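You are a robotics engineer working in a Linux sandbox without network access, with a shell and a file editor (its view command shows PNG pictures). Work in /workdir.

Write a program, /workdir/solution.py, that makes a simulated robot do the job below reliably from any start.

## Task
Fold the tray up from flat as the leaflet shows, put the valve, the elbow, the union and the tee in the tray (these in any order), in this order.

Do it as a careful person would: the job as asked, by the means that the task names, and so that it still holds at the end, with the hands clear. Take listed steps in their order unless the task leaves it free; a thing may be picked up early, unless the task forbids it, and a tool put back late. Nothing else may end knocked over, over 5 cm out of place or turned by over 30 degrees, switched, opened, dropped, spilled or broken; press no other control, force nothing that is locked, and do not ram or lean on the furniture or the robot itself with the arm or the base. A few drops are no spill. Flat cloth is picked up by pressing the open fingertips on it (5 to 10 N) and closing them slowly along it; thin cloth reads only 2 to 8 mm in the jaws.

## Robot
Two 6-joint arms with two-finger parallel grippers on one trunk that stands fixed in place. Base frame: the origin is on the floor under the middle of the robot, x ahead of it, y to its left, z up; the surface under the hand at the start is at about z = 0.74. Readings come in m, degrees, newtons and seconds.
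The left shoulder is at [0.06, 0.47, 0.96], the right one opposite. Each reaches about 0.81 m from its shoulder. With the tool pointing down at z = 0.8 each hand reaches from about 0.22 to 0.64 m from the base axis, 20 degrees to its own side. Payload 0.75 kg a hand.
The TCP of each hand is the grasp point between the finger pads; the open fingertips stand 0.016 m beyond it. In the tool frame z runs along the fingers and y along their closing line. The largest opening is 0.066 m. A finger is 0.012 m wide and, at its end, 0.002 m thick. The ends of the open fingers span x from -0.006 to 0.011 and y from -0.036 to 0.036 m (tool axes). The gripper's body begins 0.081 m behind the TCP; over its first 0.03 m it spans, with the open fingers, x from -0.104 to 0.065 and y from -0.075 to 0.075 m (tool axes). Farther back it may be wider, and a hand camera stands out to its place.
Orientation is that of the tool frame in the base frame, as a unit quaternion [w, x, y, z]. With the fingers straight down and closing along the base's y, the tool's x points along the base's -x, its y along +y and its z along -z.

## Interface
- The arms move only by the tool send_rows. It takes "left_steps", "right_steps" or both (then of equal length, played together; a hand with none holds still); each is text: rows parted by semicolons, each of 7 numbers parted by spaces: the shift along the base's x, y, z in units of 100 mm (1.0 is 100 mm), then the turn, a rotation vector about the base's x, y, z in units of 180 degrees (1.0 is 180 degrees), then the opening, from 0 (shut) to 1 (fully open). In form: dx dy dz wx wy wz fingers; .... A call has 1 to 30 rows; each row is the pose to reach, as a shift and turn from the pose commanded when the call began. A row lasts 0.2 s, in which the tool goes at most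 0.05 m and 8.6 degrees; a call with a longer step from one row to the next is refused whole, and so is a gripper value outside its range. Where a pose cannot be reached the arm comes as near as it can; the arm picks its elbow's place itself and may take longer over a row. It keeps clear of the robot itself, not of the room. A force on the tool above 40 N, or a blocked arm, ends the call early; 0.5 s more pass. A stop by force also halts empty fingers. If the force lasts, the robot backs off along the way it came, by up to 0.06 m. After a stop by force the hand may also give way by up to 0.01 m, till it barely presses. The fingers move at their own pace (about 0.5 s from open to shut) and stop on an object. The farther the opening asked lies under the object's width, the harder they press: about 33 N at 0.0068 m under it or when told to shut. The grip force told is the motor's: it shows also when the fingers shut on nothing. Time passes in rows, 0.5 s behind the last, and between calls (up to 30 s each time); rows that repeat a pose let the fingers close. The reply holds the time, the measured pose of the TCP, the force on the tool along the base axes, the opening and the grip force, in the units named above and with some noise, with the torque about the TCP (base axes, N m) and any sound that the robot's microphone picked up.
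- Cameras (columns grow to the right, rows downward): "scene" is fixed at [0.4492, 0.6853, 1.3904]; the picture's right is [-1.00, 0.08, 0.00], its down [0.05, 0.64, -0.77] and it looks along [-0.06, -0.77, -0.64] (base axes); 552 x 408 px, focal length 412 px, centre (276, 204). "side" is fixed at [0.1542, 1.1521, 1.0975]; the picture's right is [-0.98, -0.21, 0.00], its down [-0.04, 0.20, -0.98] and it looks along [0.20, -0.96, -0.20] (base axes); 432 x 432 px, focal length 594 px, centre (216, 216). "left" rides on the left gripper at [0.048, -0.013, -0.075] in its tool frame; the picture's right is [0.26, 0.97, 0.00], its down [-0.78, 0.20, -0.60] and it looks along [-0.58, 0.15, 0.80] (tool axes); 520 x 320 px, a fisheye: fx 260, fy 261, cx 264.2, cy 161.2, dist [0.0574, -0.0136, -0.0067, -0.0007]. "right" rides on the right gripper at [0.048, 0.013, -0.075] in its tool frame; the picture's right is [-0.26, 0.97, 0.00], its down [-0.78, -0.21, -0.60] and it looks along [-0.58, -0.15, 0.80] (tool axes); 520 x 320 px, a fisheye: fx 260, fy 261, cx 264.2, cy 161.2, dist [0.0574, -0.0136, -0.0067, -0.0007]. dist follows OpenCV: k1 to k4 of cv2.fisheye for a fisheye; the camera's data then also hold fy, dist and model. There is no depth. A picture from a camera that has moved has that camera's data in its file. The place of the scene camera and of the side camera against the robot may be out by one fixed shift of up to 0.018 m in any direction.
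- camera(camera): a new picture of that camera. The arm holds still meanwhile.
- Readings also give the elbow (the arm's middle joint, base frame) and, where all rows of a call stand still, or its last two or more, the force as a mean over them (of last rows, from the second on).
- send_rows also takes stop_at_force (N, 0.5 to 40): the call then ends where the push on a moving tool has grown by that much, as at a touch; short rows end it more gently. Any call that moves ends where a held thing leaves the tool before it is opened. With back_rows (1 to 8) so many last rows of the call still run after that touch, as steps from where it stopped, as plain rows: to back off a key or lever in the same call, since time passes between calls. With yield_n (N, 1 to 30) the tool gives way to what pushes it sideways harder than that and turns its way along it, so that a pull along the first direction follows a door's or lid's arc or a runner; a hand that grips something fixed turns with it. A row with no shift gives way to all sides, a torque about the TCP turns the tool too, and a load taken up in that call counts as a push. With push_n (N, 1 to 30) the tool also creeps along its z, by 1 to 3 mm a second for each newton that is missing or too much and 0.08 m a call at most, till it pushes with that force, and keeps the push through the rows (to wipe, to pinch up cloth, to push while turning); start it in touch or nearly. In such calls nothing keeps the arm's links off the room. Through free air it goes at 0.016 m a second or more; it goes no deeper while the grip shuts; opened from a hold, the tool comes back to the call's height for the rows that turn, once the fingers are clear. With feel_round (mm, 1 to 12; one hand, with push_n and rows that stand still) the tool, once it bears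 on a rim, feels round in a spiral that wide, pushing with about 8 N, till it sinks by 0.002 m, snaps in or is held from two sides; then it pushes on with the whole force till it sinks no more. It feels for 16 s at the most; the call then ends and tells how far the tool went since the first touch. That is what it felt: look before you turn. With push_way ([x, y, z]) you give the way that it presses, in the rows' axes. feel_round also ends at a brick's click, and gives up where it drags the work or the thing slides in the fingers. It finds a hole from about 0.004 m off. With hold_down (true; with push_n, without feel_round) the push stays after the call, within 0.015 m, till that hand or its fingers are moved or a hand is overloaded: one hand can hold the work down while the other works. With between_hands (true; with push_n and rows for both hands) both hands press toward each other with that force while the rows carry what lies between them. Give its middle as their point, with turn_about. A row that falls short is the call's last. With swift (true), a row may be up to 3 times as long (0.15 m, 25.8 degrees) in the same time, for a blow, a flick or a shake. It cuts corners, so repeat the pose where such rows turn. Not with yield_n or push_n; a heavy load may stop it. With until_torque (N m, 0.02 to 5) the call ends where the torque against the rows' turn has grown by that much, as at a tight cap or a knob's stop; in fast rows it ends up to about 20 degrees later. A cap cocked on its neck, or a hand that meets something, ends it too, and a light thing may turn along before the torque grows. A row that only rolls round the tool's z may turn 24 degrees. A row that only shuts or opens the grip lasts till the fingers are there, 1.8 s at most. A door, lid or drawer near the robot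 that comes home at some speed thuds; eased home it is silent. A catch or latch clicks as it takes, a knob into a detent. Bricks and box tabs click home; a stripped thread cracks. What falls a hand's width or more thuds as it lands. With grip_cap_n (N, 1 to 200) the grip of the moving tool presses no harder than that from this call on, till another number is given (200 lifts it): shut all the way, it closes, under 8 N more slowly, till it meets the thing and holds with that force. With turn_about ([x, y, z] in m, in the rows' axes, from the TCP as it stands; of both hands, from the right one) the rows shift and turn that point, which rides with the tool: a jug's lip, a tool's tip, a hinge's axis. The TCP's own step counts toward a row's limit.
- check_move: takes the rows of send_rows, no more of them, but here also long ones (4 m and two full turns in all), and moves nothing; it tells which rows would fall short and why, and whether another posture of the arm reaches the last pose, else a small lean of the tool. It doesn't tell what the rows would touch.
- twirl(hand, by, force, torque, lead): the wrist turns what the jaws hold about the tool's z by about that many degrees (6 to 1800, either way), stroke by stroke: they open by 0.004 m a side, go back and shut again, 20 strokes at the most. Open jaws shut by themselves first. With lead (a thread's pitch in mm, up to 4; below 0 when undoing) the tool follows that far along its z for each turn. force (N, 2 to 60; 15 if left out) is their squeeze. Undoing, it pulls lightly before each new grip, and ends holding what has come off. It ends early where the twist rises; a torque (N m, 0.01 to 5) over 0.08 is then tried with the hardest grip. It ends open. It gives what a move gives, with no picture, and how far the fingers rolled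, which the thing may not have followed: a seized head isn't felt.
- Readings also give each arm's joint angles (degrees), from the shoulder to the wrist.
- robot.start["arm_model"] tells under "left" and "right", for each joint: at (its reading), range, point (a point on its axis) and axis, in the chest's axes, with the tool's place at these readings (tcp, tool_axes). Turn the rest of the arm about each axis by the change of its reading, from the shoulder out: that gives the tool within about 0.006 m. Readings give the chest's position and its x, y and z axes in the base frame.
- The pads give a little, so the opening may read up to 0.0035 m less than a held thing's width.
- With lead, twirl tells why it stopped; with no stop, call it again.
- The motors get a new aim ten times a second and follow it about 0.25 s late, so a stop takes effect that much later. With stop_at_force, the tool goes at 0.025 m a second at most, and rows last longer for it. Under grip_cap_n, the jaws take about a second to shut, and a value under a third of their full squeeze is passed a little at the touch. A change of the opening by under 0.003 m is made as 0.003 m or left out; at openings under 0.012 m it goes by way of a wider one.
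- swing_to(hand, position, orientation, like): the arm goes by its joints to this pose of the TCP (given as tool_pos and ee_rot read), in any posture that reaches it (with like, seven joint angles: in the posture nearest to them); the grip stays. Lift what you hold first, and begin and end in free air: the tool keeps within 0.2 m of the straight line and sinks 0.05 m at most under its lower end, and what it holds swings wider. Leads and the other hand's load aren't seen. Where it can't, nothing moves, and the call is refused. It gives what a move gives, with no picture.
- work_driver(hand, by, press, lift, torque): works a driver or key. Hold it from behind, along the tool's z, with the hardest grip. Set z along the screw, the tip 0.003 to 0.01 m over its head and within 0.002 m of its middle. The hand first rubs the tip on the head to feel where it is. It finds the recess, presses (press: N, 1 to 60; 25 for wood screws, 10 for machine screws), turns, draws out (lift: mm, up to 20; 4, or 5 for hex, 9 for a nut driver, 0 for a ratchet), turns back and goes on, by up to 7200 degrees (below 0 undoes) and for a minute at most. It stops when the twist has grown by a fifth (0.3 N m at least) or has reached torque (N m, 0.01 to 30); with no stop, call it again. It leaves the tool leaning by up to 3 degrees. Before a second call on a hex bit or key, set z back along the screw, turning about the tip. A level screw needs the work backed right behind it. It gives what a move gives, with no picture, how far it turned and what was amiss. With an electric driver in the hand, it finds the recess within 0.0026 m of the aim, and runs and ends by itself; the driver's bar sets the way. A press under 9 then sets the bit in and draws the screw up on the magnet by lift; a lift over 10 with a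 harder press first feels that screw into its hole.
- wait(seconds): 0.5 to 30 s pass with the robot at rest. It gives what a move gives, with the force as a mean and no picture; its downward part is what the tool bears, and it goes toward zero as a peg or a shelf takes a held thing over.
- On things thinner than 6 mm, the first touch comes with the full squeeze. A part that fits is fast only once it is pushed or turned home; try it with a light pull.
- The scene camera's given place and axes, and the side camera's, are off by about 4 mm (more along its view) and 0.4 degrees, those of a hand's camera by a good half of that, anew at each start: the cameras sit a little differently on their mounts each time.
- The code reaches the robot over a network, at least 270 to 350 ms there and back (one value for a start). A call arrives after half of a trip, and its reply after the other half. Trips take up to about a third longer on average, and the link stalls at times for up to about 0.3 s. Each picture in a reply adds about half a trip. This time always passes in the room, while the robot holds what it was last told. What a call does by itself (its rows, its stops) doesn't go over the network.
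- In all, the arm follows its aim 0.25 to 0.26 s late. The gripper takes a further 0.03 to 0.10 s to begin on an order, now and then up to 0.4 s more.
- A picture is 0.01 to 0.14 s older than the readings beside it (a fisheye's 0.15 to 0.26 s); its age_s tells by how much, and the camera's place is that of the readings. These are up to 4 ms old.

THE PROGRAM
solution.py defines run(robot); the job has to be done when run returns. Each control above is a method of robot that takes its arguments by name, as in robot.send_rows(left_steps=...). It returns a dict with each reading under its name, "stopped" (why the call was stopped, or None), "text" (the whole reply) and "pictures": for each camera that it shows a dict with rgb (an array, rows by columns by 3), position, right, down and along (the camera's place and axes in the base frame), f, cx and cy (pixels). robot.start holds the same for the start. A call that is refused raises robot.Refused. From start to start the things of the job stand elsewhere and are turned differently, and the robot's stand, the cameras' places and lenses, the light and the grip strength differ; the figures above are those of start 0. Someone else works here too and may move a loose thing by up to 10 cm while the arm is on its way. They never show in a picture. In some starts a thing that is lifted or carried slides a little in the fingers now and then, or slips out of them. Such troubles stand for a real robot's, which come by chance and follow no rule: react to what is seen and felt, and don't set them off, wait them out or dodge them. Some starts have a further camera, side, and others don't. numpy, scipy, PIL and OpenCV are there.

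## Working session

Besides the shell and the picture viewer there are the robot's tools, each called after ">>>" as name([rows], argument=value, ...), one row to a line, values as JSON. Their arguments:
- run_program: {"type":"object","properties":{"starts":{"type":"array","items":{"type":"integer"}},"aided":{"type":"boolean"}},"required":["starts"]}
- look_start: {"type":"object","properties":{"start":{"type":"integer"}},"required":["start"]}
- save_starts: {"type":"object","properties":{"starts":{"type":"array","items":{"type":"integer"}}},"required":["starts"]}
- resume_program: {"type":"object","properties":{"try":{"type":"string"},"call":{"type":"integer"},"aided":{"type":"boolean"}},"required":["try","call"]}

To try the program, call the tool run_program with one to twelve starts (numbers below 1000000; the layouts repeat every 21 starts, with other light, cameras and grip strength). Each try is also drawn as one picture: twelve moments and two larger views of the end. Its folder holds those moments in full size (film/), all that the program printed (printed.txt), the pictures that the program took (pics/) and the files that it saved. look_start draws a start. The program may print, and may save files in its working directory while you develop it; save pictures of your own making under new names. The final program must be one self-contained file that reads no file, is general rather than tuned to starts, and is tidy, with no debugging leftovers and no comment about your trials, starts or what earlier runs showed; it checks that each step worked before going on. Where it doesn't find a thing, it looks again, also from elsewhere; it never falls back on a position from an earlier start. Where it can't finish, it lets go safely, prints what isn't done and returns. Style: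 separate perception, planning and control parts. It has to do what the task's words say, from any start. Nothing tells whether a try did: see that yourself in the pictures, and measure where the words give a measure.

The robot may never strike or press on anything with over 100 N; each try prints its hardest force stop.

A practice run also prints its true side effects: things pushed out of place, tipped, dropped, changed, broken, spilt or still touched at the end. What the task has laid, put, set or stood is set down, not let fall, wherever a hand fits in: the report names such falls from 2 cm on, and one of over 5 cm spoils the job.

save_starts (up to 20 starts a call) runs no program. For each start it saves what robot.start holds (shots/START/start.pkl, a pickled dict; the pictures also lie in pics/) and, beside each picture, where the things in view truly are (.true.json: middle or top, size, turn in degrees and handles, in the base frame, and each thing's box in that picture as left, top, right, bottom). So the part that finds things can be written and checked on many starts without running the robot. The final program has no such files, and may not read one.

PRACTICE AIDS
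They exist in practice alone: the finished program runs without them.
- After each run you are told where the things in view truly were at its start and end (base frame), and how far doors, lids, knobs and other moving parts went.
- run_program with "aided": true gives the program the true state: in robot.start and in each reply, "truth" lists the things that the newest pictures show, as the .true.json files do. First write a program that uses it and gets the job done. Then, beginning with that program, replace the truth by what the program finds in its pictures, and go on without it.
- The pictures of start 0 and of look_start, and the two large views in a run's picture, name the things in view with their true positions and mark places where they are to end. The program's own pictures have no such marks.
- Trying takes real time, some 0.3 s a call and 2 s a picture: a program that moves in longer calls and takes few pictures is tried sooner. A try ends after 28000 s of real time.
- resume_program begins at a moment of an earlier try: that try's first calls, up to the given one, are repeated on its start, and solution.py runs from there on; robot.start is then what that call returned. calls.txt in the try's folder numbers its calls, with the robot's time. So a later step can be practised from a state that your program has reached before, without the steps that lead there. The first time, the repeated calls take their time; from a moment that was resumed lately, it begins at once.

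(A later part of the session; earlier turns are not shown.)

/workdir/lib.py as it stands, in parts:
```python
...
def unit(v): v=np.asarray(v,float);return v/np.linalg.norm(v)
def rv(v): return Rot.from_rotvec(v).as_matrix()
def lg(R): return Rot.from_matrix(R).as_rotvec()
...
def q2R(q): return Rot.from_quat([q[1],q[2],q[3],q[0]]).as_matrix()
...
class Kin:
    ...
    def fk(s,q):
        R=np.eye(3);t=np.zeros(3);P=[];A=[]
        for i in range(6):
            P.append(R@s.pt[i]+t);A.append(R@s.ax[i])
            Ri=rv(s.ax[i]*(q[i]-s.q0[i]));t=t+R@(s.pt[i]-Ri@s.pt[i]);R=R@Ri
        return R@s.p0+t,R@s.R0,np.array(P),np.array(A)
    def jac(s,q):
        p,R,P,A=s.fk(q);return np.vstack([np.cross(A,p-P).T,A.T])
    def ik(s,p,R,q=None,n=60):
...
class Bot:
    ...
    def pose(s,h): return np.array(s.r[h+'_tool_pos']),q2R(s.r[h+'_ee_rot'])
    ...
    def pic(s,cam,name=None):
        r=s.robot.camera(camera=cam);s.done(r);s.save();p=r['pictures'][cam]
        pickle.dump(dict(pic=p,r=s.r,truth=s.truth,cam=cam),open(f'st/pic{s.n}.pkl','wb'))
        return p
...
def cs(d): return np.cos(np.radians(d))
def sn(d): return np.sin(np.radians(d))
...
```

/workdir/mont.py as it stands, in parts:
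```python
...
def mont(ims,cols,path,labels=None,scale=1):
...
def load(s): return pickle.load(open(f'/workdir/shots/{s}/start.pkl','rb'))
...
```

```bash
cd /workdir; cat runs/02[345]*/log.txt | cut -c1-200; cat > jfit2.py <<'E'
from lib import *
import glob
for f in sorted(glob.glob('runs/02[345]*/data.pkl')):
  D=pickle.load(open(f,'rb'))
  for h in('left','right'):
    k=Kin(D['model'][h]);E=[];TQ=[];G=[];Q=[];fe=[]
    for d in D['data']:
        r=d['r'];q=np.radians(r[h+'_joint angles'])[[0,1,3,4,5,6]];p=np.array(r[h+'_tool_pos']);R=q2R(r[h+'_ee_rot'])
        pc,Rc=d['cmd'][h];J=k.jac(q)
        e=np.linalg.solve(J,np.r_[p-pc,lg(R@Rc.T)]);E.append(np.degrees(e));TQ.append(J.T@np.r_[r[h+'_wrist_force'],r[h+'_wrist_torque']]);Q.append(np.degrees(q))
        pp,RR,Pj,A=k.fk(q);fe.append(np.linalg.norm(pp-p))
        G.append([[np.cross(X-Pj[j],-Z)@A[j] for X in(Pj[2],Pj[4],pp,pp+RR[:,0]*0.1)] for j in range(6)])
    E=np.array(E);TQ=np.array(TQ);G=np.array(G);Q=np.array(Q)
    print(f,h,'fk err',np.round(np.max(fe)*1000,1))
    for j in range(6):
        cols=[[],[0,1,2],[1,2],[2,3],[2,3],[3]][j]
        X=np.column_stack([TQ[:,j],np.ones(len(E)),*[G[:,j,c] for c in cols]]);c=np.linalg.lstsq(X,E[:,j],rcond=None)[0]
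        dq=np.diff(Q[:,j],prepend=Q[0,j]);up=dq>0.25;dn=dq<-0.25
        print(' j',j,'e up %.2f±%.2f dn %.2f±%.2f'%(E[up,j].mean(),E[up,j].std(),E[dn,j].mean(),E[dn,j].std()),'tq up %.2f dn %.2f'%(TQ[up,j].mean(),TQ[dn,j].mean()),'coef',np.round(c,2),'res %.2f'%(E[:,j]-X@c).std())
E
python3 jfit2.py
```

```text
runs/024_start0/data.pkl left fk err 0.8
 j 0 e up -0.52±0.46 dn 0.01±0.42 tq up -0.12 dn 0.14 coef [ 0.2  -0.28] res 0.53
 j 1 e up -0.90±0.54 dn 0.20±0.48 tq up 0.05 dn 0.18 coef [  0.12  -1.34 -16.95   9.96  -1.24] res 0.63
 j 2 e up -0.28±0.48 dn 0.89±0.66 tq up -0.70 dn 0.67 coef [  0.71   3.22   1.94 -11.55] res 0.57
 j 3 e up 0.13±1.30 dn 1.01±1.55 tq up -0.00 dn -0.03 coef [-0.03  1.53 11.88 19.25] res 0.82
 j 4 e up 0.68±1.00 dn 0.78±1.10 tq up 0.09 dn -0.06 coef [-0.15  1.37 -3.54 19.48] res 0.93
 j 5 e up -1.12±1.69 dn 0.33±1.25 tq up -0.02 dn 0.02 coef [ 11.35  -1.11 -52.72] res 1.15
runs/024_start0/data.pkl right fk err 1.0
 j 0 e up -0.60±0.11 dn -0.14±0.18 tq up 0.08 dn 0.05 coef [ 0.03 -0.34] res 0.29
 j 1 e up -0.42±0.77 dn 1.32±0.77 tq up 0.33 dn 0.06 coef [ -0.25  -6.75 -44.56  29.05   4.75] res 1.01
 j 2 e up -0.69±1.06 dn 0.83±1.38 tq up -0.91 dn 1.06 coef [  1.     7.88  24.21 -50.25] res 1.05
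 j 3 e up 0.51±0.33 dn 0.82±0.38 tq up 0.01 dn -0.02 coef [-0.06  0.94  6.23 -1.29] res 0.31
 j 4 e up 1.14±1.60 dn 1.01±1.56 tq up 0.45 dn -0.19 coef [ -0.41   2.69 -12.73  31.67] res 0.39
 j 5 e up -0.61±0.33 dn -0.13±0.30 tq up -0.02 dn 0.02 coef [ 7.06 -0.26  7.83] res 0.33
runs/024_start13/data.pkl left fk err 0.9
 j 0 e up -0.53±0.49 dn -0.09±0.32 tq up -0.10 dn 0.16 coef [ 0.53 -0.33] res 0.48
 j 1 e up -0.75±0.39 dn 0.39±0.40 tq up 0.06 dn 0.19 coef [  0.62  -0.57 -11.63   6.98  -2.01] res 0.57
 j 2 e up -0.11±0.57 dn 0.93±0.56 tq up -0.65 dn 0.64 coef [ 0.72  3.24 -2.84 -7.45] res 0.55
 j 3 e up 0.47±1.27 dn 1.33±1.53 tq up 0.00 dn -0.02 coef [-1.37  1.7  13.97 17.34] res 0.95
 j 4 e up 0.71±0.98 dn 0.55±1.08 tq up 0.10 dn -0.05 coef [-0.28  1.25 -4.15 19.15] res 0.92
 j 5 e up -1.17±1.66 dn -0.13±1.21 tq up -0.01 dn 0.02 coef [  0.8   -1.27 -45.07] res 1.32
runs/024_start13/data.pkl right fk err 0.8
 j 0 e up -0.61±0.12 dn -0.10±0.11 tq up -0.00 dn 0.06 coef [ 0.11 -0.35] res 0.28
 j 1 e up -0.40±0.66 dn 1.32±0.80 tq up 0.28 dn 0.05 coef [ -0.56  -5.48 -34.14  29.56  -2.52] res 1.00
 j 2 e up -0.64±1.19 dn 0.69±1.30 tq up -0.91 dn 0.98 coef [  1.01   8.16  15.11 -42.9 ] res 1.04
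 j 3 e up 0.42±0.53 dn 0.87±0.45 tq up 0.04 dn -0.00 coef [-0.69  1.17 12.77 -5.74] res 0.32
 j 4 e up 1.49±1.59 dn 1.43±1.56 tq up 0.34 dn -0.20 coef [ -0.3    3.1  -21.32  32.95] res 0.37
 j 5 e up -0.71±0.51 dn -0.14±0.52 tq up -0.02 dn 0.02 coef [ 7.38 -0.22 18.12] res 0.46
runs/024_start29/data.pkl left fk err 0.7
 j 0 e up -0.60±0.39 dn -0.04±0.31 tq up -0.06 dn 0.03 coef [ 0.08 -0.36] res 0.46
 j 1 e up -0.86±0.48 dn 0.23±0.48 tq up 0.01 dn 0.23 coef [  0.72  -2.   -13.79   8.82   0.15] res 0.58
 j 2 e up 0.08±0.53 dn 1.05±0.67 tq up -0.67 dn 0.64 coef [ 0.7   2.14  0.89 -6.09] res 0.61
 j 3 e up 0.52±1.15 dn 1.27±1.38 tq up -0.03 dn -0.02 coef [ 0.62  1.6  13.61 12.35] res 0.99
 j 4 e up 0.69±1.07 dn 0.46±1.11 tq up 0.10 dn -0.05 coef [-0.5   1.08 -0.69 16.66] res 0.98
 j 5 e up -1.38±1.41 dn -0.25±1.00 tq up -0.01 dn 0.00 coef [ -3.34  -1.29 -33.9 ] res 1.21
runs/024_start29/data.pkl right fk err 0.9
 j 0 e up -0.53±0.15 dn -0.15±0.13 tq up 0.03 dn -0.01 coef [-0.06 -0.32] res 0.23
 j 1 e up -0.25±0.73 dn 1.49±0.84 tq up 0.23 dn 0.19 coef [ -0.09  -5.56 -37.52  29.44  -0.62] res 1.05
 j 2 e up -0.55±1.30 dn 0.45±1.39 tq up -0.81 dn 0.90 coef [  0.95   8.42  16.68 -45.35] res 1.12
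 j 3 e up 0.43±0.29 dn 0.88±0.38 tq up -0.01 dn 0.00 coef [ 0.04  1.11  9.41 -0.81] res 0.25
 j 4 e up 1.15±1.55 dn 1.14±1.59 tq up 0.37 dn -0.21 coef [ -0.35   2.67 -11.54  31.96] res 0.33
 j 5 e up -0.69±0.37 dn -0.15±0.44 tq up -0.01 dn 0.02 coef [ 6.64 -0.28  9.52] res 0.45
```

```bash
cd /workdir; python3 - <<'E'
from lib import *
D=pickle.load(open('runs/024_start0/data.pkl','rb'))
for h in('left','right'):
    k=Kin(D['model'][h])
    for i,d in enumerate(D['data']):
        r=d['r'];q=np.radians(r[h+'_joint angles'])[[0,1,3,4,5,6]];p=np.array(r[h+'_tool_pos']);R=q2R(r[h+'_ee_rot'])
        pc,Rc=d['cmd'][h];J=k.jac(q)
        e=np.linalg.solve(J,np.r_[p-pc,lg(R@Rc.T)])
        if i%4==0 or (h=='left' and 24<i<32):print(h[0],i,np.round((p-pc)*1e3,1),np.round(np.degrees(lg(Rc.T@R)),1),np.round(np.degrees(q)),np.round(np.degrees(e),1),np.round(J.T@np.r_[r[h+'_wrist_force'],r[h+'_wrist_torque']],2))
E
grep -h -v "^left_\|^right_\|^chest\|^time" <(python3 -c "
import pickle
for d in pickle.load(open('/workdir/runs/024_start0/data.pkl','rb'))['data']: print(d['r']['text'])") | cut -c1-150 | grep -v "allow a turn"| sort | uniq -c
```

```text
l 0 [-3.1  0.1 -0.1] [-0.1 -0.2  0.5] [ 47.  10. 116.   2.  50.  60.] [ 0.5 -0.3  0.5 -0.4 -0.2  0.2] [-0.08 -0.32 -1.07 -0.07 -0.58 -0.02]
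l 4 [-6.5  2.9  1.8] [-0.   0.1 -0.3] [ 29.  20. 111.  29.  36.  23.] [ 0.1 -1.2  1.6  0.2 -0.2  0.1] [ 0.23 -0.1   0.55 -0.01  0.36  0.02]
l 8 [0.2 2.8 1.2] [-0.2 -0.1 -0.3] [ 42.   7. 128.  24.  29.  38.] [-0.3 -0.4  0.2 -0.5  0.3  0.6] [-0.25  0.13 -0.61 -0.01 -0.38 -0.02]
l 12 [-3.9  4.3  3. ] [ 0.7 -0.2 -0.1] [49. 24. 99.  0. 56. 64.] [-0.  -1.6  2.   0.1 -1.1 -0. ] [-0.29  0.06  0.8  -0.14  0.54 -0.03]
l 16 [-1.8  1.  -0.6] [-0.7 -0.3 -0.1] [ 47.  17. 112.   7.  42.  57.] [ 0.4 -0.   0.1 -1.   0.4  1.2] [ 0.27  0.37 -0.39  0.09 -0.35  0.01]
l 20 [-6.2  4.   0.7] [-0.7 -0.1 -0.5] [ 37.  20. 109.  28.  34.  31.] [ 0.3 -1.1  1.4 -1.1 -0.1  1.7] [0.4  0.08 0.63 0.04 0.43 0.02]
l 24 [-0.4  1.2 -2.1] [-0.4 -0.3 -0.3] [ 47.   8. 113.  21.  36.  47.] [ 0.2  0.1  0.2 -0.8 -0.2  1. ] [ 0.04  0.4  -0.31  0.04 -0.29 -0.  ]
l 25 [-3.   5.7 -7.4] [-1.3  0.  -0.6] [ 47.   8. 113.  20.  37.  48.] [ 0.   0.1  1.  -0.9 -0.1  1.1] [-0.    0.62  0.3  -0.03  0.   -0.02]
l 26 [ 0.8  1.9 -2.1] [-0.5 -0.4 -0.3] [ 47.   4. 117.  20.  36.  49.] [ 0.   0.1  0.1 -1.  -0.1  1. ] [-0.27  0.09 -0.67 -0.   -0.41 -0.01]
l 27 [-5.6  3.3  0.4] [-0.2 -0.3 -0.5] [ 46.   7. 112.  20.  38.  48.] [ 0.5 -1.1  1.4 -0.7 -0.5  1.5] [-0.03  0.23  0.87 -0.    0.4   0.07]
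l 28 [-0.1 -1.5  6.5] [ 1.2 -0.6 -0.2] [ 34.  15. 125.  61.  23. -96.] [-0.5 -0.6 -0.7 -1.3  2.2  1.4] [-0.37 -0.43 -0.35  0.02 -0.16  0.01]
l 29 [-1.8  0.8  2.4] [ 1.5 -0.1 -0.5] [ 34.  15. 125.  60.  23. -95.] [-0.7 -0.2 -0.3 -1.1  2.1  1.1] [-0.36  0.27  0.07 -0.06 -0.2  -0.03]
l 30 [-5.2  4.8 -4.1] [ 2.2  0.6 -0.5] [ 36.  15. 124.  57.  23. -90.] [-1.   0.3  0.2 -0.5  2.5 -0. ] [ 0.06  0.64  0.74 -0.13  0.17 -0.03]
l 31 [-3.7  4.7  2.9] [ 1.7  0.1 -0.5] [ 36.  18. 124.  64.  21. -98.] [-1.  -0.8  0.3 -2.1  2.4  1.8] [ 0.01 -0.34  0.17 -0.01  0.14  0.01]
l 32 [-2.5  5.9 -5.7] [2.1 1.1 0.2] [ 55.  13. 118. -10.  32. -15.] [-1.   0.4  0.2  3.6  0.8 -4.2] [-0.09  0.84  0.55 -0.04  0.1  -0.03]
l 36 [-2.2 -2.  -0.5] [1.3 0.4 0.2] [ 57.   4. 118.  -2.  41. -18.] [-0.2  0.5 -0.7  1.8  1.  -1.7] [ 0.12 -0.01 -0.97  0.05 -0.61  0.03]
l 40 [-2.4  2.7  0.6] [ 1.6  0.5 -0.1] [ 40.   8. 111.  15.  43. -46.] [-0.7  0.  -0.4  1.3  2.  -1.5] [0.32 0.22 1.1  0.02 0.61 0.01]
l 44 [-5.4  2.4 -0.6] [ 2.   0.2 -0.2] [ 33.  18. 102.  23.  48. -56.] [-0.5 -0.1  0.3  1.5  1.7 -1.4] [ 0.28 -0.15  0.68  0.01  0.45  0.02]
l 48 [-1.1  2.5 -3. ] [ 2.2 -0.1 -0.3] [ 36.  19. 108.   9.  51. -45.] [-1.1  0.7 -0.4  2.2  1.2 -2.2] [-0.21  0.06 -0.7  -0.06 -0.5  -0.04]
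l 52 [-2.5  0.8 -0.3] [2.  0.8 0.4] [ 48.   4. 121.  12.  32. -38.] [-0.6  0.4 -0.8  2.2  2.4 -2.7] [-0.15  0.41 -0.3  -0.06 -0.28 -0.03]
r 0 [-5.7 -1.9 -1.9] [-2.2  0.   0.6] [ 30.  34.  80.  33.  58. -94.] [-0.1  0.4 -0.4 -0.2  2.3  0.7] [ 0.75  0.49  1.09 -0.05  0.69 -0.02]
r 4 [-3.5 -4.2 -0.3] [-2.3 -0.3  0.4] [ 26.  36.  74.  22.  65. -89.] [-0.5  0.5 -0.9  0.3  2.8 -0. ] [ 0.45  0.45  0.96 -0.01  0.56 -0.02]
r 8 [-1.  -3.4 -8.2] [-2.5 -0.1  0.5] [ 31.  29.  83.  27.  67. -85.] [-0.6  1.7 -1.1  0.5  2.2 -0.5] [-0.53  0.44 -0.56 -0.21 -0.67 -0.07]
r 12 [-2.  -0.7 -5.8] [-3.  -0.1  0.5] [ 27.  21.  96.  28.  57. -94.] [-0.3  1.8 -1.8 -0.1  3.1  0.3] [-0.03  0.21 -0.67  0.13 -0.51  0.02]
r 16 [-4.2 -1.3  0.8] [-2.6 -0.8  0.1] [ 35.  25.  85.  10.  61. -75.] [-0.5  0.5 -1.2  1.7  3.  -1.1] [-0.09  1.    1.53 -0.14  0.71 -0.02]
r 20 [-4.4 -4.8 -4.5] [-2.5  0.2  0.4] [ 30.  38.  69.  16.  62. -83.] [-0.4  0.7 -0.6  0.2  2.5 -0.1] [ 0.4   0.44  1.37 -0.05  0.95  0.  ]
r 24 [-3.4  0.4 -7.7] [-2.9 -0.3  0.2] [ 28.  36.  77.  15.  70. -82.] [-0.2  2.  -1.8  0.8  2.7 -0.3] [ 0.21 -0.05 -0.98  0.18 -0.74 -0.01]
r 28 [-3.6 -6.6 -3.3] [-0.5  0.5  0.3] [31. 47. 59. 18. 70. 10.] [-0.6 -0.9  2.6  0.8 -0.9 -1. ] [ 0.46  0.64  1.21 -0.03  0.84 -0.05]
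r 32 [ 1.4 -1.4 -1.6] [-0.2  0.6  1. ] [ 31.  16. 110.  25.  52.   2.] [-0.5  0.6 -0.4  0.3  0.6  0.3] [-0.34  0.01 -0.91  0.04 -0.57  0.03]
r 36 [-4.4 -4.5  1.8] [-0.7  0.2  0.1] [ 40.  17. 101.   4.  60.  23.] [-0.4 -1.3  1.6  0.8 -0.4 -0.8] [ 0.08 -0.08  0.76 -0.    0.52 -0.  ]
r 40 [-8.6 -1.  -0.2] [-0.6  0.5 -0.4] [38. 32. 77.  2. 70. 22.] [ 0.2 -1.2  2.2  0.8 -0.7 -0.5] [ 0.03  0.24  1.04  0.    0.69 -0.01]
r 44 [-6.7 -4.8 -0.6] [-0.1  0.7  0.4] [30. 35. 84. 29. 59.  1.] [-0.2 -1.   1.9  0.4 -0.1 -0.4] [ 0.23  0.11  1.05 -0.16  0.76 -0.01]
r 48 [-4.9 -5.1 -4.3] [-0.6  0.6  0.6] [30. 36. 80. 22. 61.  5.] [-0.5 -0.5  2.   1.1 -0.7 -0.9] [ 0.35  0.5   0.82 -0.04  0.39 -0.01]
r 52 [-5.5  0.3 -0.9] [-1.   0.5 -0.2] [27. 43. 58. 10. 78. 10.] [-0.1 -0.9  1.9  1.1 -0.7 -0.7] [ 0.35  0.67  1.45 -0.    1.   -0.04]
```

```bash
cd /workdir; cat > jfit2.py <<'E'
from lib import *
import glob
from scipy.optimize import least_squares
for f in sorted(glob.glob('runs/024*/data.pkl')):
  D=pickle.load(open(f,'rb'))
  for h in('left','right'):
    k=Kin(D['model'][h]);S=[]
    for d in D['data']:
        r=d['r'];q=np.radians(r[h+'_joint angles'])[[0,1,3,4,5,6]];p=np.array(r[h+'_tool_pos']);R=q2R(r[h+'_ee_rot'])
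        pc,Rc=d['cmd'][h];J=k.jac(q);pp,RR,Pj,A=k.fk(q)
        S.append((q,p,R,pc,Rc,J,J.T@np.r_[r[h+'_wrist_force'],r[h+'_wrist_torque']],[[np.cross(X-Pj[j],-Z)@A[j] for X in(Pj[2],Pj[4],pp)] for j in range(6)]))
    Q=np.degrees([s[0] for s in S]);G=np.array([s[7] for s in S]);TQ=np.array([s[6] for s in S])
    dq=np.diff(Q,axis=0,prepend=Q[:1]);sg=np.sign(dq)*(abs(dq)>0.35)
    def model(x,show=False):
        E=np.array([np.degrees(np.linalg.solve(J,np.r_[p-pc-x[:3],lg(R@(Rc@rv(x[3:])).T)])) for q,p,R,pc,Rc,J,t,g in S]);out=[]
        for j in range(6):
            m=sg[:,j]!=0;cols=[[],[0,1,2],[1,2],[2],[2],[]][j]
            X=np.column_stack([sg[m,j],*[G[m,j,c] for c in cols]]);c=np.linalg.lstsq(X,E[m,j],rcond=None)[0];res=E[m,j]-X@c;out.append(res)
            if show:print('  j',j,np.round(c,2),'res %.2f'%res.std(),'mean e %.2f'%E[m,j].mean(),'fric tq %.2f'%np.mean(TQ[m,j]*sg[m,j]))
        return np.concatenate(out)
    x=least_squares(model,np.zeros(6),x_scale=0.01).x
    print(f,h,np.round(x[:3]*1000,1),np.round(np.degrees(x[3:]),2));model(x,True)
E
python3 jfit2.py
```

```text
runs/024_start0/data.pkl left [-0.4  0.  10.3] [ 1.   -0.95 -0.03]
  j 0 [-0.21] res 0.14 mean e -0.07 fric tq -0.10
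  j 1 [-0.64 -1.05  1.49  1.86] res 0.23 mean e 1.09 fric tq -0.05
  j 2 [-0.48  3.33 -2.02] res 0.23 mean e 0.32 fric tq -0.68
  j 3 [-0.27  3.84] res 0.28 mean e -0.08 fric tq 0.03
  j 4 [-0.2  3.1] res 0.22 mean e 0.05 fric tq 0.10
  j 5 [-0.45] res 0.36 mean e -0.12 fric tq -0.02
runs/024_start0/data.pkl right [0.1 0.3 9.4] [-1.11 -0.91  0.05]
  j 0 [-0.24] res 0.14 mean e 0.08 fric tq -0.02
  j 1 [-0.84 -0.17  0.77  1.85] res 0.17 mean e 1.03 fric tq 0.18
  j 2 [-0.66 -1.78  3.37] res 0.29 mean e 0.55 fric tq -1.02
  j 3 [-0.14  4.09] res 0.22 mean e -0.23 fric tq 0.01
  j 4 [-0.23 -2.4 ] res 0.20 mean e -0.01 fric tq 0.34
  j 5 [-0.29] res 0.20 mean e 0.03 fric tq -0.02
runs/024_start13/data.pkl left [-0.4  0.2  9.6] [ 1.09 -0.83  0.02]
  j 0 [-0.21] res 0.13 mean e -0.05 fric tq -0.12
  j 1 [-0.69  0.26  2.05  1.09] res 0.14 mean e 1.09 fric tq -0.02
  j 2 [-0.48 -0.33  1.13] res 0.18 mean e 0.33 fric tq -0.66
  j 3 [-0.27  0.88] res 0.30 mean e -0.02 fric tq 0.02
  j 4 [-0.11 -0.31] res 0.16 mean e -0.06 fric tq 0.08
  j 5 [-0.34] res 0.34 mean e -0.07 fric tq -0.01
runs/024_start13/data.pkl right [0.9 0.6 8.7] [-1.3  -0.68 -0.03]
  j 0 [-0.27] res 0.13 mean e 0.14 fric tq -0.05
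  j 1 [-0.81  3.7   5.18 -4.78] res 0.16 mean e 0.64 fric tq 0.17
  j 2 [-0.6  -6.29  9.1 ] res 0.23 mean e 0.98 fric tq -0.95
  j 3 [-0.25  4.17] res 0.20 mean e -0.26 fric tq 0.03
  j 4 [-0.19 -7.9 ] res 0.18 mean e -0.03 fric tq 0.28
  j 5 [-0.3] res 0.19 mean e 0.02 fric tq -0.02
runs/024_start29/data.pkl left [ 0.8 -0.7  6.7] [ 1.12 -0.63 -0.08]
  j 0 [-0.22] res 0.13 mean e -0.02 fric tq -0.05
  j 1 [-0.58  0.88  1.64 -0.54] res 0.20 mean e 0.34 fric tq -0.08
  j 2 [-0.47  0.98  1.73] res 0.26 mean e 0.81 fric tq -0.65
  j 3 [-0.23  4.92] res 0.22 mean e -0.12 fric tq 0.00
  j 4 [-0.15  3.58] res 0.22 mean e 0.09 fric tq 0.10
  j 5 [-0.33] res 0.24 mean e -0.08 fric tq -0.01
runs/024_start29/data.pkl right [0.5 0.8 8.5] [-1.17 -0.9   0.04]
  j 0 [-0.2] res 0.16 mean e 0.06 fric tq 0.02
  j 1 [-0.81  0.73  2.81 -0.62] res 0.17 mean e 1.02 fric tq 0.12
  j 2 [-0.5  -2.53  4.16] res 0.23 mean e 0.57 fric tq -0.87
  j 3 [-0.19  5.06] res 0.18 mean e -0.28 fric tq -0.01
  j 4 [-0.18  0.04] res 0.18 mean e -0.02 fric tq 0.29
  j 5 [-0.34] res 0.18 mean e 0.02 fric tq -0.02
```

```bash
cd /workdir
cat > jfit3.py <<'E'
from lib import *
import glob
rows=[]
for run in('008','009','012','014','015','017','019','020','021'):
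  prev={}
  for f in sorted(glob.glob(f'runs/{run}*/st/[0-9]*.pkl'),key=lambda f:int(f.split('/')[-1][:-4])):
    d=pickle.load(open(f,'rb'));r=d['r']
    if r['stopped'] or 'out of reach' in r['text']: break
    for h in('left','right'):
        k=Kin(d['extra']['model'][h]);q=np.radians(r[h+'_joint angles'])[[0,1,3,4,5,6]];p=np.array(r[h+'_tool_pos']);R=q2R(r[h+'_ee_rot'])
        pc,Rc=d['cmd'][h];pc=pc+[0,0,0.0098];Rc=Rc@rv(np.radians([1.05 if h=='left' else -1.1,-0.93,0]))
        qc,_=k.ik(pc,Rc,q);qr,_=k.ik(p,R,q);e=np.degrees(qr-qc);J=k.jac(q);pp,RR,Pj,A=k.fk(q)
        g=lambda X,j:np.cross(X-Pj[j],-Z)@A[j]
        sag=np.array([0,2.3*g(Pj[4],1),1.8*g(Pj[4],2),4*g(pp,3),2*g(pp,4),0])
        W=np.r_[r[h+'_wrist_force'],r[h+'_wrist_torque']]
        if h in prev and np.allclose(prev[h],e):continue
        prev[h]=e
        rows.append(np.r_[e-sag,J.T@W,np.linalg.norm(W[:3])])
        if run in('021',) : print(run,f.split('/')[-1],h[0],np.round(e-sag,2),np.round(J.T@W,2),W[3:])
A=np.array(rows)
for j in range(6):
    m=A[:,12]>6;c=np.polyfit(A[m,6+j],A[m,j],1);print(j,np.round(c,3),'res %.2f'%(A[m,j]-np.polyval(c,A[m,6+j])).std(),'range',A[m,6+j].min().round(2),A[m,6+j].max().round(2))
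E
python3 jfit3.py
```

```text
021 7.pkl l [-0.46 -2.05 -2.77  1.21 -0.15  0.48] [ -0.78 -10.86  -7.38   1.78  -1.94  -0.05] [-0.08 -0.02 -0.04]
021 7.pkl r [-0.23 -0.38  0.65 -0.18 -0.39 -0.28] [ 0.06 -0.03  0.72  0.03  0.35 -0.02] [ 0.03 -0.02  0.03]
021 8.pkl l [-0.45 -2.09 -2.68  1.22 -0.25  0.61] [ -0.02 -10.93  -7.54   1.91  -1.97  -0.06] [-0.06 -0.06 -0.03]
021 8.pkl r [-0.36 -0.83  1.18 -0.14 -0.92  0.54] [-0.41  0.32  0.97 -0.    0.65  0.02] [-0.02 -0.04 -0.03]
021 9.pkl l [-0.46 -2.11 -2.61  1.25 -0.27  0.55] [ -1.15 -11.2   -7.62   1.79  -2.08  -0.03] [-0.12 -0.06  0.01]
021 9.pkl r [ 0.4  -1.35  0.67  0.26  0.58 -0.57] [ 0.37 -3.14  1.94  0.32  2.57 -0.27] [-0.07  0.42  0.24]
021 10.pkl l [-0.55 -2.13 -2.66  1.07 -0.25  0.68] [-0.99 -9.15 -6.25  1.48 -1.72 -0.02] [-0.11 -0.03  0.  ]
021 10.pkl r [ 4.01 -1.24  1.31  1.14  0.36  0.01] [ 4.3  -1.    2.82  1.77  2.25 -0.12] [0.01 0.45 0.12]
021 11.pkl l [-0.63 -2.18 -2.43  1.36 -0.54  0.37] [-1.71 -9.63 -6.73  1.4  -2.03 -0.03] [-0.05 -0.04 -0.01]
021 11.pkl r [ 3.84  0.77  0.69  1.21 -0.08  0.37] [4.4  1.42 1.37 1.71 0.22 0.11] [ 0.08  0.14 -0.1 ]
021 12.pkl l [-0.66 -2.12 -2.54  1.34 -0.49  0.38] [ -1.62 -10.74  -7.49   1.6   -2.23  -0.05] [-0.08 -0.08  0.  ]
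021 12.pkl r [ 3.89  1.18  0.77  1.36 -0.16  0.3 ] [4.9  1.27 1.19 1.89 0.15 0.14] [ 0.06  0.14 -0.14]
021 13.pkl l [-0.67 -2.11 -2.58  1.32 -0.47  0.4 ] [ -1.6  -10.92  -7.52   1.63  -2.18  -0.04] [-0.07 -0.08  0.02]
021 13.pkl r [4.   1.12 0.98 1.5  0.01 0.15] [4.91 1.29 1.5  1.98 0.43 0.11] [ 0.05  0.19 -0.11]
021 14.pkl l [-0.69 -2.18 -2.48  1.22 -0.59  0.55] [ -1.86 -10.33  -6.92   1.47  -1.92  -0.03] [-0.09 -0.05  0.01]
021 14.pkl r [4.22 1.27 0.86 1.43 0.29 0.27] [5.2  1.08 2.09 2.15 1.06 0.04] [ 0.01  0.26 -0.05]
021 15.pkl l [-0.76 -2.08 -2.63  1.2  -0.51  0.54] [ -0.82 -10.48  -7.13   1.68  -1.93  -0.02] [-0.05 -0.07  0.03]
021 15.pkl r [4.28 0.94 1.06 1.51 0.22 0.19] [4.91 0.97 2.33 2.06 1.42 0.02] [-0.04  0.25 -0.05]
021 16.pkl l [-0.86 -2.08 -2.7   1.15 -0.42  0.61] [ -1.98 -10.38  -7.03   1.43  -2.03  -0.06] [-0.08 -0.1   0.01]
021 16.pkl r [4.42 0.95 0.71 1.55 0.54 0.13] [4.95 0.4  1.9  2.03 1.41 0.03] [-0.1   0.28 -0.07]
021 17.pkl l [-0.94 -2.27 -2.31  1.22 -0.73  0.5 ] [ -1.13 -10.77  -7.21   1.66  -1.87  -0.04] [-0.08 -0.05 -0.01]
021 17.pkl r [4.4  0.5  0.87 1.54 0.43 0.01] [ 5.65 -0.7   1.57  2.21  1.68 -0.03] [-0.08  0.35  0.  ]
021 18.pkl l [-1.03 -2.17 -2.45  1.23 -0.67  0.51] [ -1.46 -10.46  -6.92   1.53  -1.82  -0.05] [-0.1  -0.09  0.01]
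021 18.pkl r [ 4.29 -0.15  1.17  1.38  0.32  0.15] [ 4.87 -1.85  1.09  1.91  1.97 -0.06] [-0.13  0.43  0.01]
021 19.pkl l [-1.08 -2.13 -2.53  1.22 -0.61  0.51] [ -2.06 -10.61  -6.92   1.43  -1.83  -0.04] [-0.1  -0.09  0.02]
021 19.pkl r [ 3.4  -1.05  0.39  1.06  0.61 -0.21] [ 3.72 -3.03  0.84  1.42  2.5  -0.1 ] [-0.14  0.43  0.05]
0 [ 0.775 -0.011] res 0.38 range -4.69 5.65
1 [0.256 0.379] res 0.37 range -11.5 2.25
2 [ 0.318 -0.08 ] res 0.40 range -7.62 3.32
3 [0.684 0.04 ] res 0.28 range -1.46 2.21
4 [0.404 0.085] res 0.31 range -2.87 2.89
5 [1.649 0.24 ] res 0.41 range -0.32 0.44
```

```bash
cd /workdir
cat > vis.py <<'E'
from lib import *
from scipy.ndimage import map_coordinates
CARD=0.003
class View:
    def __init__(s,pic):
        s.pic=pic;s.rgb=pic['rgb'];s.p=np.array(pic['position'],float)
        U,_,V=np.linalg.svd(np.column_stack([pic['right'],pic['down'],pic['along']]));s.R=U@V
        s.k=pic['dist'] if pic.get('model')=='fisheye' else None
        s.f=np.array([pic['f'],pic.get('fy',pic['f'])]);s.c=np.array([pic['cx'],pic['cy']])-0.5
        im=s.rgb.astype(np.float32)+4
        s.warm=np.log(im[...,0]/im[...,2]);s.light=im.mean(2)
    def project(s,X,p=None,R=None):
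        d=(X-(s.p if p is None else p))@(s.R if R is None else R)
        if s.k is None: return s.c+s.f*d[...,:2]/np.maximum(d[...,2:],1e-3)
        r=np.hypot(d[...,0],d[...,1])+1e-12;t=np.minimum(np.arctan2(r,d[...,2]),1.5);k=s.k;t2=t*t
        return s.c+s.f*d[...,:2]*(t*(1+t2*(k[0]+t2*(k[1]+t2*(k[2]+t2*k[3]))))/r)[...,None]
    def at(s,im,uv,fill=np.nan): return map_coordinates(im,[uv[...,1],uv[...,0]],order=1,cval=fill)
def outline(pts,step=0.008):
    pts=np.array(pts,float)/1000;P=[];T=[];M=[]
    for a,b in zip(pts,np.roll(pts,-1,0)):
        n=max(1,int(round(np.linalg.norm(b-a)/step)))
        P.append(a);T.append(unit(b-a));M.append(False)
        for t in (np.arange(n)+.5)/n: P.append(a+(b-a)*t);T.append(unit(b-a));M.append(np.linalg.norm(b-a)>0.01)
    return np.array(P),np.array(T),np.array(M)
SHAPES={'floor':outline([(-108.3,-71.5),(108.3,-71.5),(108.3,71.5),(-108.3,71.5)]),
 'wall':outline([(0,-105),(58.5,-105),(58.5,105),(0,105)]),
 'ear':outline([(0,3.5),(64,4),(67,6.5),(67,40.5),(44,53),(0,57)]),
 'outer':outline([(0,-71.5),(58.1,-71.5),(58.1,71.5),(0,71.5)]),
 'top':outline([(0,-68.5),(6.6,-68.5),(6.6,68.5),(0,68.5)]),
 'inner':outline([(0,-68.5),(56.7,-66.5),(56.7,-50),(59.7,-48),(59.7,-27),(56.7,-25),(56.7,25),(59.7,27),(59.7,48),(56.7,50),(56.7,66.5),(0,68.5)])}
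HINGES=[('wall',s) for s in(1,-1)]+[('ear',e,s) for e in(1,-1) for s in(1,-1)]+[(n,e) for e in(1,-1) for n in('outer','top','inner')]
def panels(a):
    "name, origin, a-axis, b-axis in the tray frame (u,v,z)"
    U,V=np.eye(3)[:2];o0=np.array([0,0,CARD/2]);out=[('floor',o0,U,V)]
    for s in(1,-1):
        t=a['wall',s];d=s*V*cs(t)+Z*sn(t);n=Z*cs(t)-s*V*sn(t);o=o0+s*V*0.0715;out.append(('wall',o,d,U))
        for e in(1,-1):
            t=a['ear',e,s];out.append(('ear',o+e*U*0.105,e*U*cs(t)+n*sn(t),d))
    for e in(1,-1):
        o=o0+e*U*0.1083;t=0
        for name,L in(('outer',0.0581),('top',0.0066),('inner',0)):
            t+=a[name,e];d=e*U*cs(t)+Z*sn(t);out.append((name,o,d,V));o=o+d*L
    return out
def rim(a):
    P=[];O=[];N=[];M=[];I=[]
    for i,(name,o,A,B) in enumerate(panels(a)):
        p,t,m=SHAPES[name];E=np.array([A,B]);P.append(o+p@E);O.append(np.column_stack([t[:,1],-t[:,0]])@E);N.append(np.tile(np.cross(A,B),(len(p),1)));M.append(m);I.append(np.full(len(p),i))
    return [np.concatenate(x) for x in(P,O,N,M,I)]
FLAT={h:0. for h in HINGES}
def tray_axes(pose):
    v=np.array([np.cos(pose[2]),np.sin(pose[2]),0]);return np.array([pose[0],pose[1],TABLE]),np.array([np.cross(Z,v),v,Z])
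def silhouette(view,p,R,pose,ang):
    c,E=tray_axes(pose);P,O,N,M,I=rim(ang);P=c+P@E;O=O@E;N=N@E
    d=p-P;side=np.sign((d*N).sum(1))*np.where((d*O).sum(1)>0,-1,1)
    X=P+N*side[:,None]*CARD/2;uv=view.project(X,p,R)
    t=view.project(X+np.cross(N,O)*0.001,p,R)-uv;n=np.column_stack([t[:,1],-t[:,0]]);n/=np.linalg.norm(n,axis=1)[:,None]+1e-9
    n*=np.sign(((uv-view.project(P-O*0.002-N*side[:,None]*CARD/2,p,R))*n).sum(1))[:,None]
    mask=np.zeros(view.warm.shape,np.uint8)
    for sgn in(1,-1):
        q=view.project(P+sgn*N*CARD/2,p,R)
        for i in range(I.max()+1): cv2.fillPoly(mask,[np.round(q[I==i]*8).astype(np.int32)],1,shift=3)
    free=M.copy()
    for k in(2.5,5): free&=view.at(mask.astype(np.float32),uv+k*n,1)<0.3
    return np.flatnonzero(free),side,uv,n,mask
def colours(view,mask):
    bright=view.light>0.35*np.percentile(view.light,90)
    ring=(cv2.dilate(mask,np.ones((61,61),np.uint8))>0)&(mask==0)&bright
    card=np.median(view.warm[(mask>0)&bright]);table=np.percentile(view.warm[ring],25)
    return card,table
def match(view,uv,n,W,card,table,dark):
    k=np.arange(-W-5,W+5.1,0.5);S=uv[:,None]+k[None,:,None]*n[:,None]
    w=(view.at(view.warm,S)-table)/(card-table);l=view.at(view.light,S)
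    isc=((w>0.6)&(w<1.7)&(l>dark*0.7)).astype(float);ist=((w<0.45)&(l>dark)).astype(float)
    ker=lambda a,lo,hi:sum(np.roll(a,-j,1) for j in range(lo,hi))/(hi-lo)
    sc=np.minimum(ker(isc,-10,-4),ker(ist,3,9))
    w0=np.nan_to_num(np.clip(w,0,1));g=ker(w0,-3,0)-ker(w0,1,4)
    sc=np.where(sc>0.8,g,0)-0.2*np.abs(k)/W;sc[:,:10]=sc[:,-10:]=-1
    j=sc.argmax(1);return k[j],sc[np.arange(len(j)),j]>0.2
def fit_cam(view,pose,ang,dbg=None):
    x=np.zeros(6)
    cam=lambda x:(view.p+x[:3],rv(x[3:])@view.R)
    for W in(30,24,16,10,6,4,3):
        idx,side,uv,n,mask=silhouette(view,*cam(x),pose,ang)
        card,table=colours(view,mask);dark=0.3*np.percentile(view.light,90)
        off,ok=match(view,uv[idx],n[idx],W,card,table,dark);idx=idx[ok];tgt=uv[idx]+off[ok,None]*n[idx]
        c,E=tray_axes(pose);P,O,N,M,I=rim(ang);X=c+(P+N*side[:,None]*CARD/2)[idx]@E
        res=lambda x:((view.project(X,*cam(x))-tgt)*n[idx]).sum(1)
        sg=np.r_[[0.015]*3,[0.06]*3]
        for it in range(4):
            r=res(x);J=np.column_stack([(res(x+d)-r)/1e-5 for d in np.eye(6)*1e-5]);s=max(1,W/(2+it));w=1/(1+(r/s)**2)/s**2*0.25
            H=J.T@(J*w[:,None])+np.diag(sg**-2);x=x-np.linalg.solve(H,J.T@(w*r)+x/sg**2)
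    if dbg is not None:
        im=view.rgb.copy()
        for q in uv[silhouette(view,*cam(x),pose,ang)[0]]: cv2.circle(im,tuple(np.round(q).astype(int)),1,(0,0,255),-1)
        for q in tgt: cv2.circle(im,tuple(np.round(q).astype(int)),1,(0,255,0),-1)
        dbg.append(im)
    return x,len(idx),np.median(abs(res(x))),np.sqrt(np.diag(np.linalg.inv(H)))
E
cat > t1.py <<'E'
from vis import *
from mont import mont
import glob
out={}
for run,yaw in(('024_start0',-12),('024_start13',-13),('024_start29',2)):
    dbg=[];out[run]=[]
    for f in sorted(glob.glob(f'runs/{run}/st/pic*.pkl'),key=lambda f:int(f.split('pic')[-1][:-4])):
        d=pickle.load(open(f,'rb'));v=View(d['pic']);t=d['truth']['tray']['centre'];h=d['cam']
        E=[np.array(x['centre'])[:2] for n,x in d['truth'].items() if 'inner wall' in n]
        du=E[0]-E[1];yaw=np.arctan(-du[0]/du[1])
        t0=time.time();x,n,r,sd=fit_cam(v,[t[0],t[1],yaw],FLAT,dbg)
        if h!='scene':
            p=np.array(d['r'][h+'_tool_pos']);R=q2R(d['r'][h+'_ee_rot']);dp=x[:3]+(rv(x[3:])-np.eye(3))@(p-v.p)
            out[run].append((h,d['r'],dp,x[3:],sd,n))
        else: dp=x[:3]
        print(run,h[0],n,'%.2f'%r,np.round(dp*1000,1),np.round(np.degrees(x[3:]),1),'sd',np.round(sd[:3]*1000,1),'%.2fs'%(time.time()-t0))
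    if run=='024_start29':mont(dbg[:12],4,'v/a.png',None,0.9)
pickle.dump(out,open('v/err.pkl','wb'))
E
python3 t1.py
```

```text
024_start0 l 47 0.01 [-3.1 -0.6  3.8] [-0.2  0.3  2.4] sd [4.1 2.1 4.9] 0.06s
024_start0 r 69 0.01 [-1.  -4.3  0.6] [ 0.  -0.1  1.3] sd [3.6 6.6 7.1] 0.06s
024_start0 l 72 0.02 [-2.7 -0.8  3.5] [-0.4  1.   2.4] sd [2.2 1.4 3.4] 0.06s
024_start0 r 85 0.01 [-0.6 -4.4  2.2] [-0.   0.1  1.4] sd [3.  5.6 6.2] 0.06s
024_start0 l 61 0.02 [-2.5 -1.1  3.5] [-0.2  0.6  2.4] sd [3.  1.8 3.1] 0.06s
024_start0 r 91 0.01 [-0.7 -4.3  2.8] [-0.3  0.2  1.2] sd [2.6 3.3 2.5] 0.06s
024_start0 l 78 0.01 [-4.  -0.1  3. ] [-0.6  0.6  2. ] sd [4.7 3.3 3.8] 0.06s
024_start0 r 120 0.02 [ 0.1 -3.8  3.3] [-0.2  0.3  1.3] sd [1.2 1.  2. ] 0.06s
024_start0 l 89 0.01 [-1.8  2.5  2.2] [-0.9  0.6  2.3] sd [1.9 2.3 3. ] 0.07s
024_start0 r 68 0.01 [-3.5 -0.   5.3] [-0.  -0.3  1.4] sd [2.6 1.7 3.1] 0.06s
024_start0 l 73 0.01 [-1.4  2.9  2.9] [-0.7  0.8  2.1] sd [4.3 2.5 3.5] 0.06s
024_start0 r 28 0.01 [-2.1  0.1  1.9] [0.1 0.1 1.3] sd [9.7 8.1 8.6] 0.05s
024_start0 l 112 0.01 [-1.1  2.5  2.7] [-0.6  0.6  2.2] sd [1.6 0.6 1.1] 0.07s
024_start0 r 69 0.01 [-2.2 -0.2  2.3] [0.3 0.1 1.2] sd [3.4 4.  7.4] 0.06s
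024_start0 s 109 0.02 [-1.4 -2.  -0.1] [0.3 0.7 0. ] sd [9.6 3.9 6.6] 0.07s
024_start13 l 55 0.02 [-3.9 -0.9  6.6] [ 1.3 -0.9 -3.3] sd [2.  5.4 7.3] 0.06s
024_start13 r 93 0.02 [1.  0.6 2.8] [0.7 0.2 0. ] sd [2.8 4.  2.1] 0.06s
024_start13 l 95 0.02 [-7.2 -2.   3.4] [ 1.6 -1.2 -3.5] sd [1.1 2.  3.2] 0.07s
024_start13 r 95 0.01 [1.1 1.  2.4] [ 0.7  0.3 -0. ] sd [3.7 4.6 2.6] 0.06s
024_start13 l 62 0.02 [-5.1 -2.5  5. ] [ 1.6 -1.1 -3.4] sd [1.2 2.7 4.8] 0.06s
024_start13 r 100 0.02 [1.4 3.  2.6] [ 0.4  0.3 -0. ] sd [2.6 1.9 1.7] 0.06s
024_start13 l 90 0.01 [-6.6 -1.6  2.9] [ 1.8 -1.7 -3.1] sd [2.1 4.2 4.7] 0.06s
024_start13 r 106 0.01 [1.1 2.9 2.2] [ 0.4  0.2 -0.1] sd [1.2 0.8 1.5] 0.06s
024_start13 l 124 0.01 [-3.8  1.2  3.2] [ 1.6 -1.8 -3.4] sd [1.  1.6 1.9] 0.06s
024_start13 r 96 0.01 [1.1 1.2 1.2] [ 0.3 -0.   0.1] sd [2.1 1.  1.9] 0.06s
024_start13 l 104 0.01 [-4.1  2.5  3.4] [ 2.2 -1.7 -2.8] sd [2.1 2.9 3.9] 0.06s
024_start13 r 38 0.03 [0.6 0.6 2.8] [ 0.3 -0.   0.2] sd [8.6 8.6 4.3] 0.06s
024_start13 l 106 0.02 [-1.6  4.5  4.2] [ 1.9 -1.1 -3.4] sd [1.1 0.7 2. ] 0.06s
024_start13 r 63 0.04 [1.6 1.7 2.7] [ 0.1 -0.1  0.1] sd [3.  1.7 2.2] 0.06s
024_start13 s 140 0.00 [ 0.2 -0.1  0.3] [-0.1 -0.6  0.2] sd [10.1  8.7  8.8] 0.06s
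024_start29 l 71 0.02 [-1.9 -2.9  4.9] [-0.2 -1.   0.2] sd [1.5 3.8 5.6] 0.06s
024_start29 r 92 0.01 [-3.9 -3.3 -2.8] [-2.1 -0.1  2.1] sd [3.6 4.9 1.2] 0.06s
024_start29 l 107 0.03 [-3.4 -1.8  3.9] [ 0.2 -0.7  0.2] sd [1.2 1.6 2.9] 0.06s
024_start29 r 96 0.01 [-2.8 -4.7 -1.9] [-2.2 -0.2  1.9] sd [3.3 4.6 1.8] 0.06s
024_start29 l 77 0.01 [-2.7 -3.   4.1] [-0.1 -0.9  0.2] sd [0.9 2.4 4.4] 0.06s
024_start29 r 100 0.01 [-0.9 -4.7 -1.4] [-2.4 -0.4  1.7] sd [3.4 4.  1.9] 0.06s
024_start29 l 117 0.01 [-2.8 -1.9  3.6] [ 0.1 -0.7  0.3] sd [1.3 2.5 3.3] 0.06s
024_start29 r 112 0.01 [-1.8 -2.3 -0.5] [-2.5  0.   1.8] sd [1.6 0.7 0.8] 0.06s
024_start29 l 144 0.02 [-3.7 -2.9  3.7] [-0.3 -0.9  0. ] sd [1.  1.3 2.1] 0.07s
024_start29 r 119 0.02 [-1.6 -0.2 -0.6] [-2.6 -0.   2.2] sd [1.  1.5 2.2] 0.07s
024_start29 l 146 0.01 [-1.6  0.3  4. ] [ 0.5 -0.8  0.4] sd [1.4 1.2 2.4] 0.07s
024_start29 r 64 0.02 [ 3.1 -0.9  1.4] [-3.1 -0.2  1.4] sd [3.9 2.3 3.7] 0.06s
024_start29 l 142 0.01 [-0.6  0.5  3.6] [ 0.6 -1.   0.2] sd [1.1 0.7 2. ] 0.06s
024_start29 r 79 0.01 [-0.1  0.1 -1. ] [-2.9  0.   2. ] sd [1.4 1.4 1.5] 0.06s
024_start29 s 152 0.00 [ 0.  -6.3 -3.9] [ 0.2  0.3 -0.5] sd [10.4  6.1  7.5] 0.07s
```

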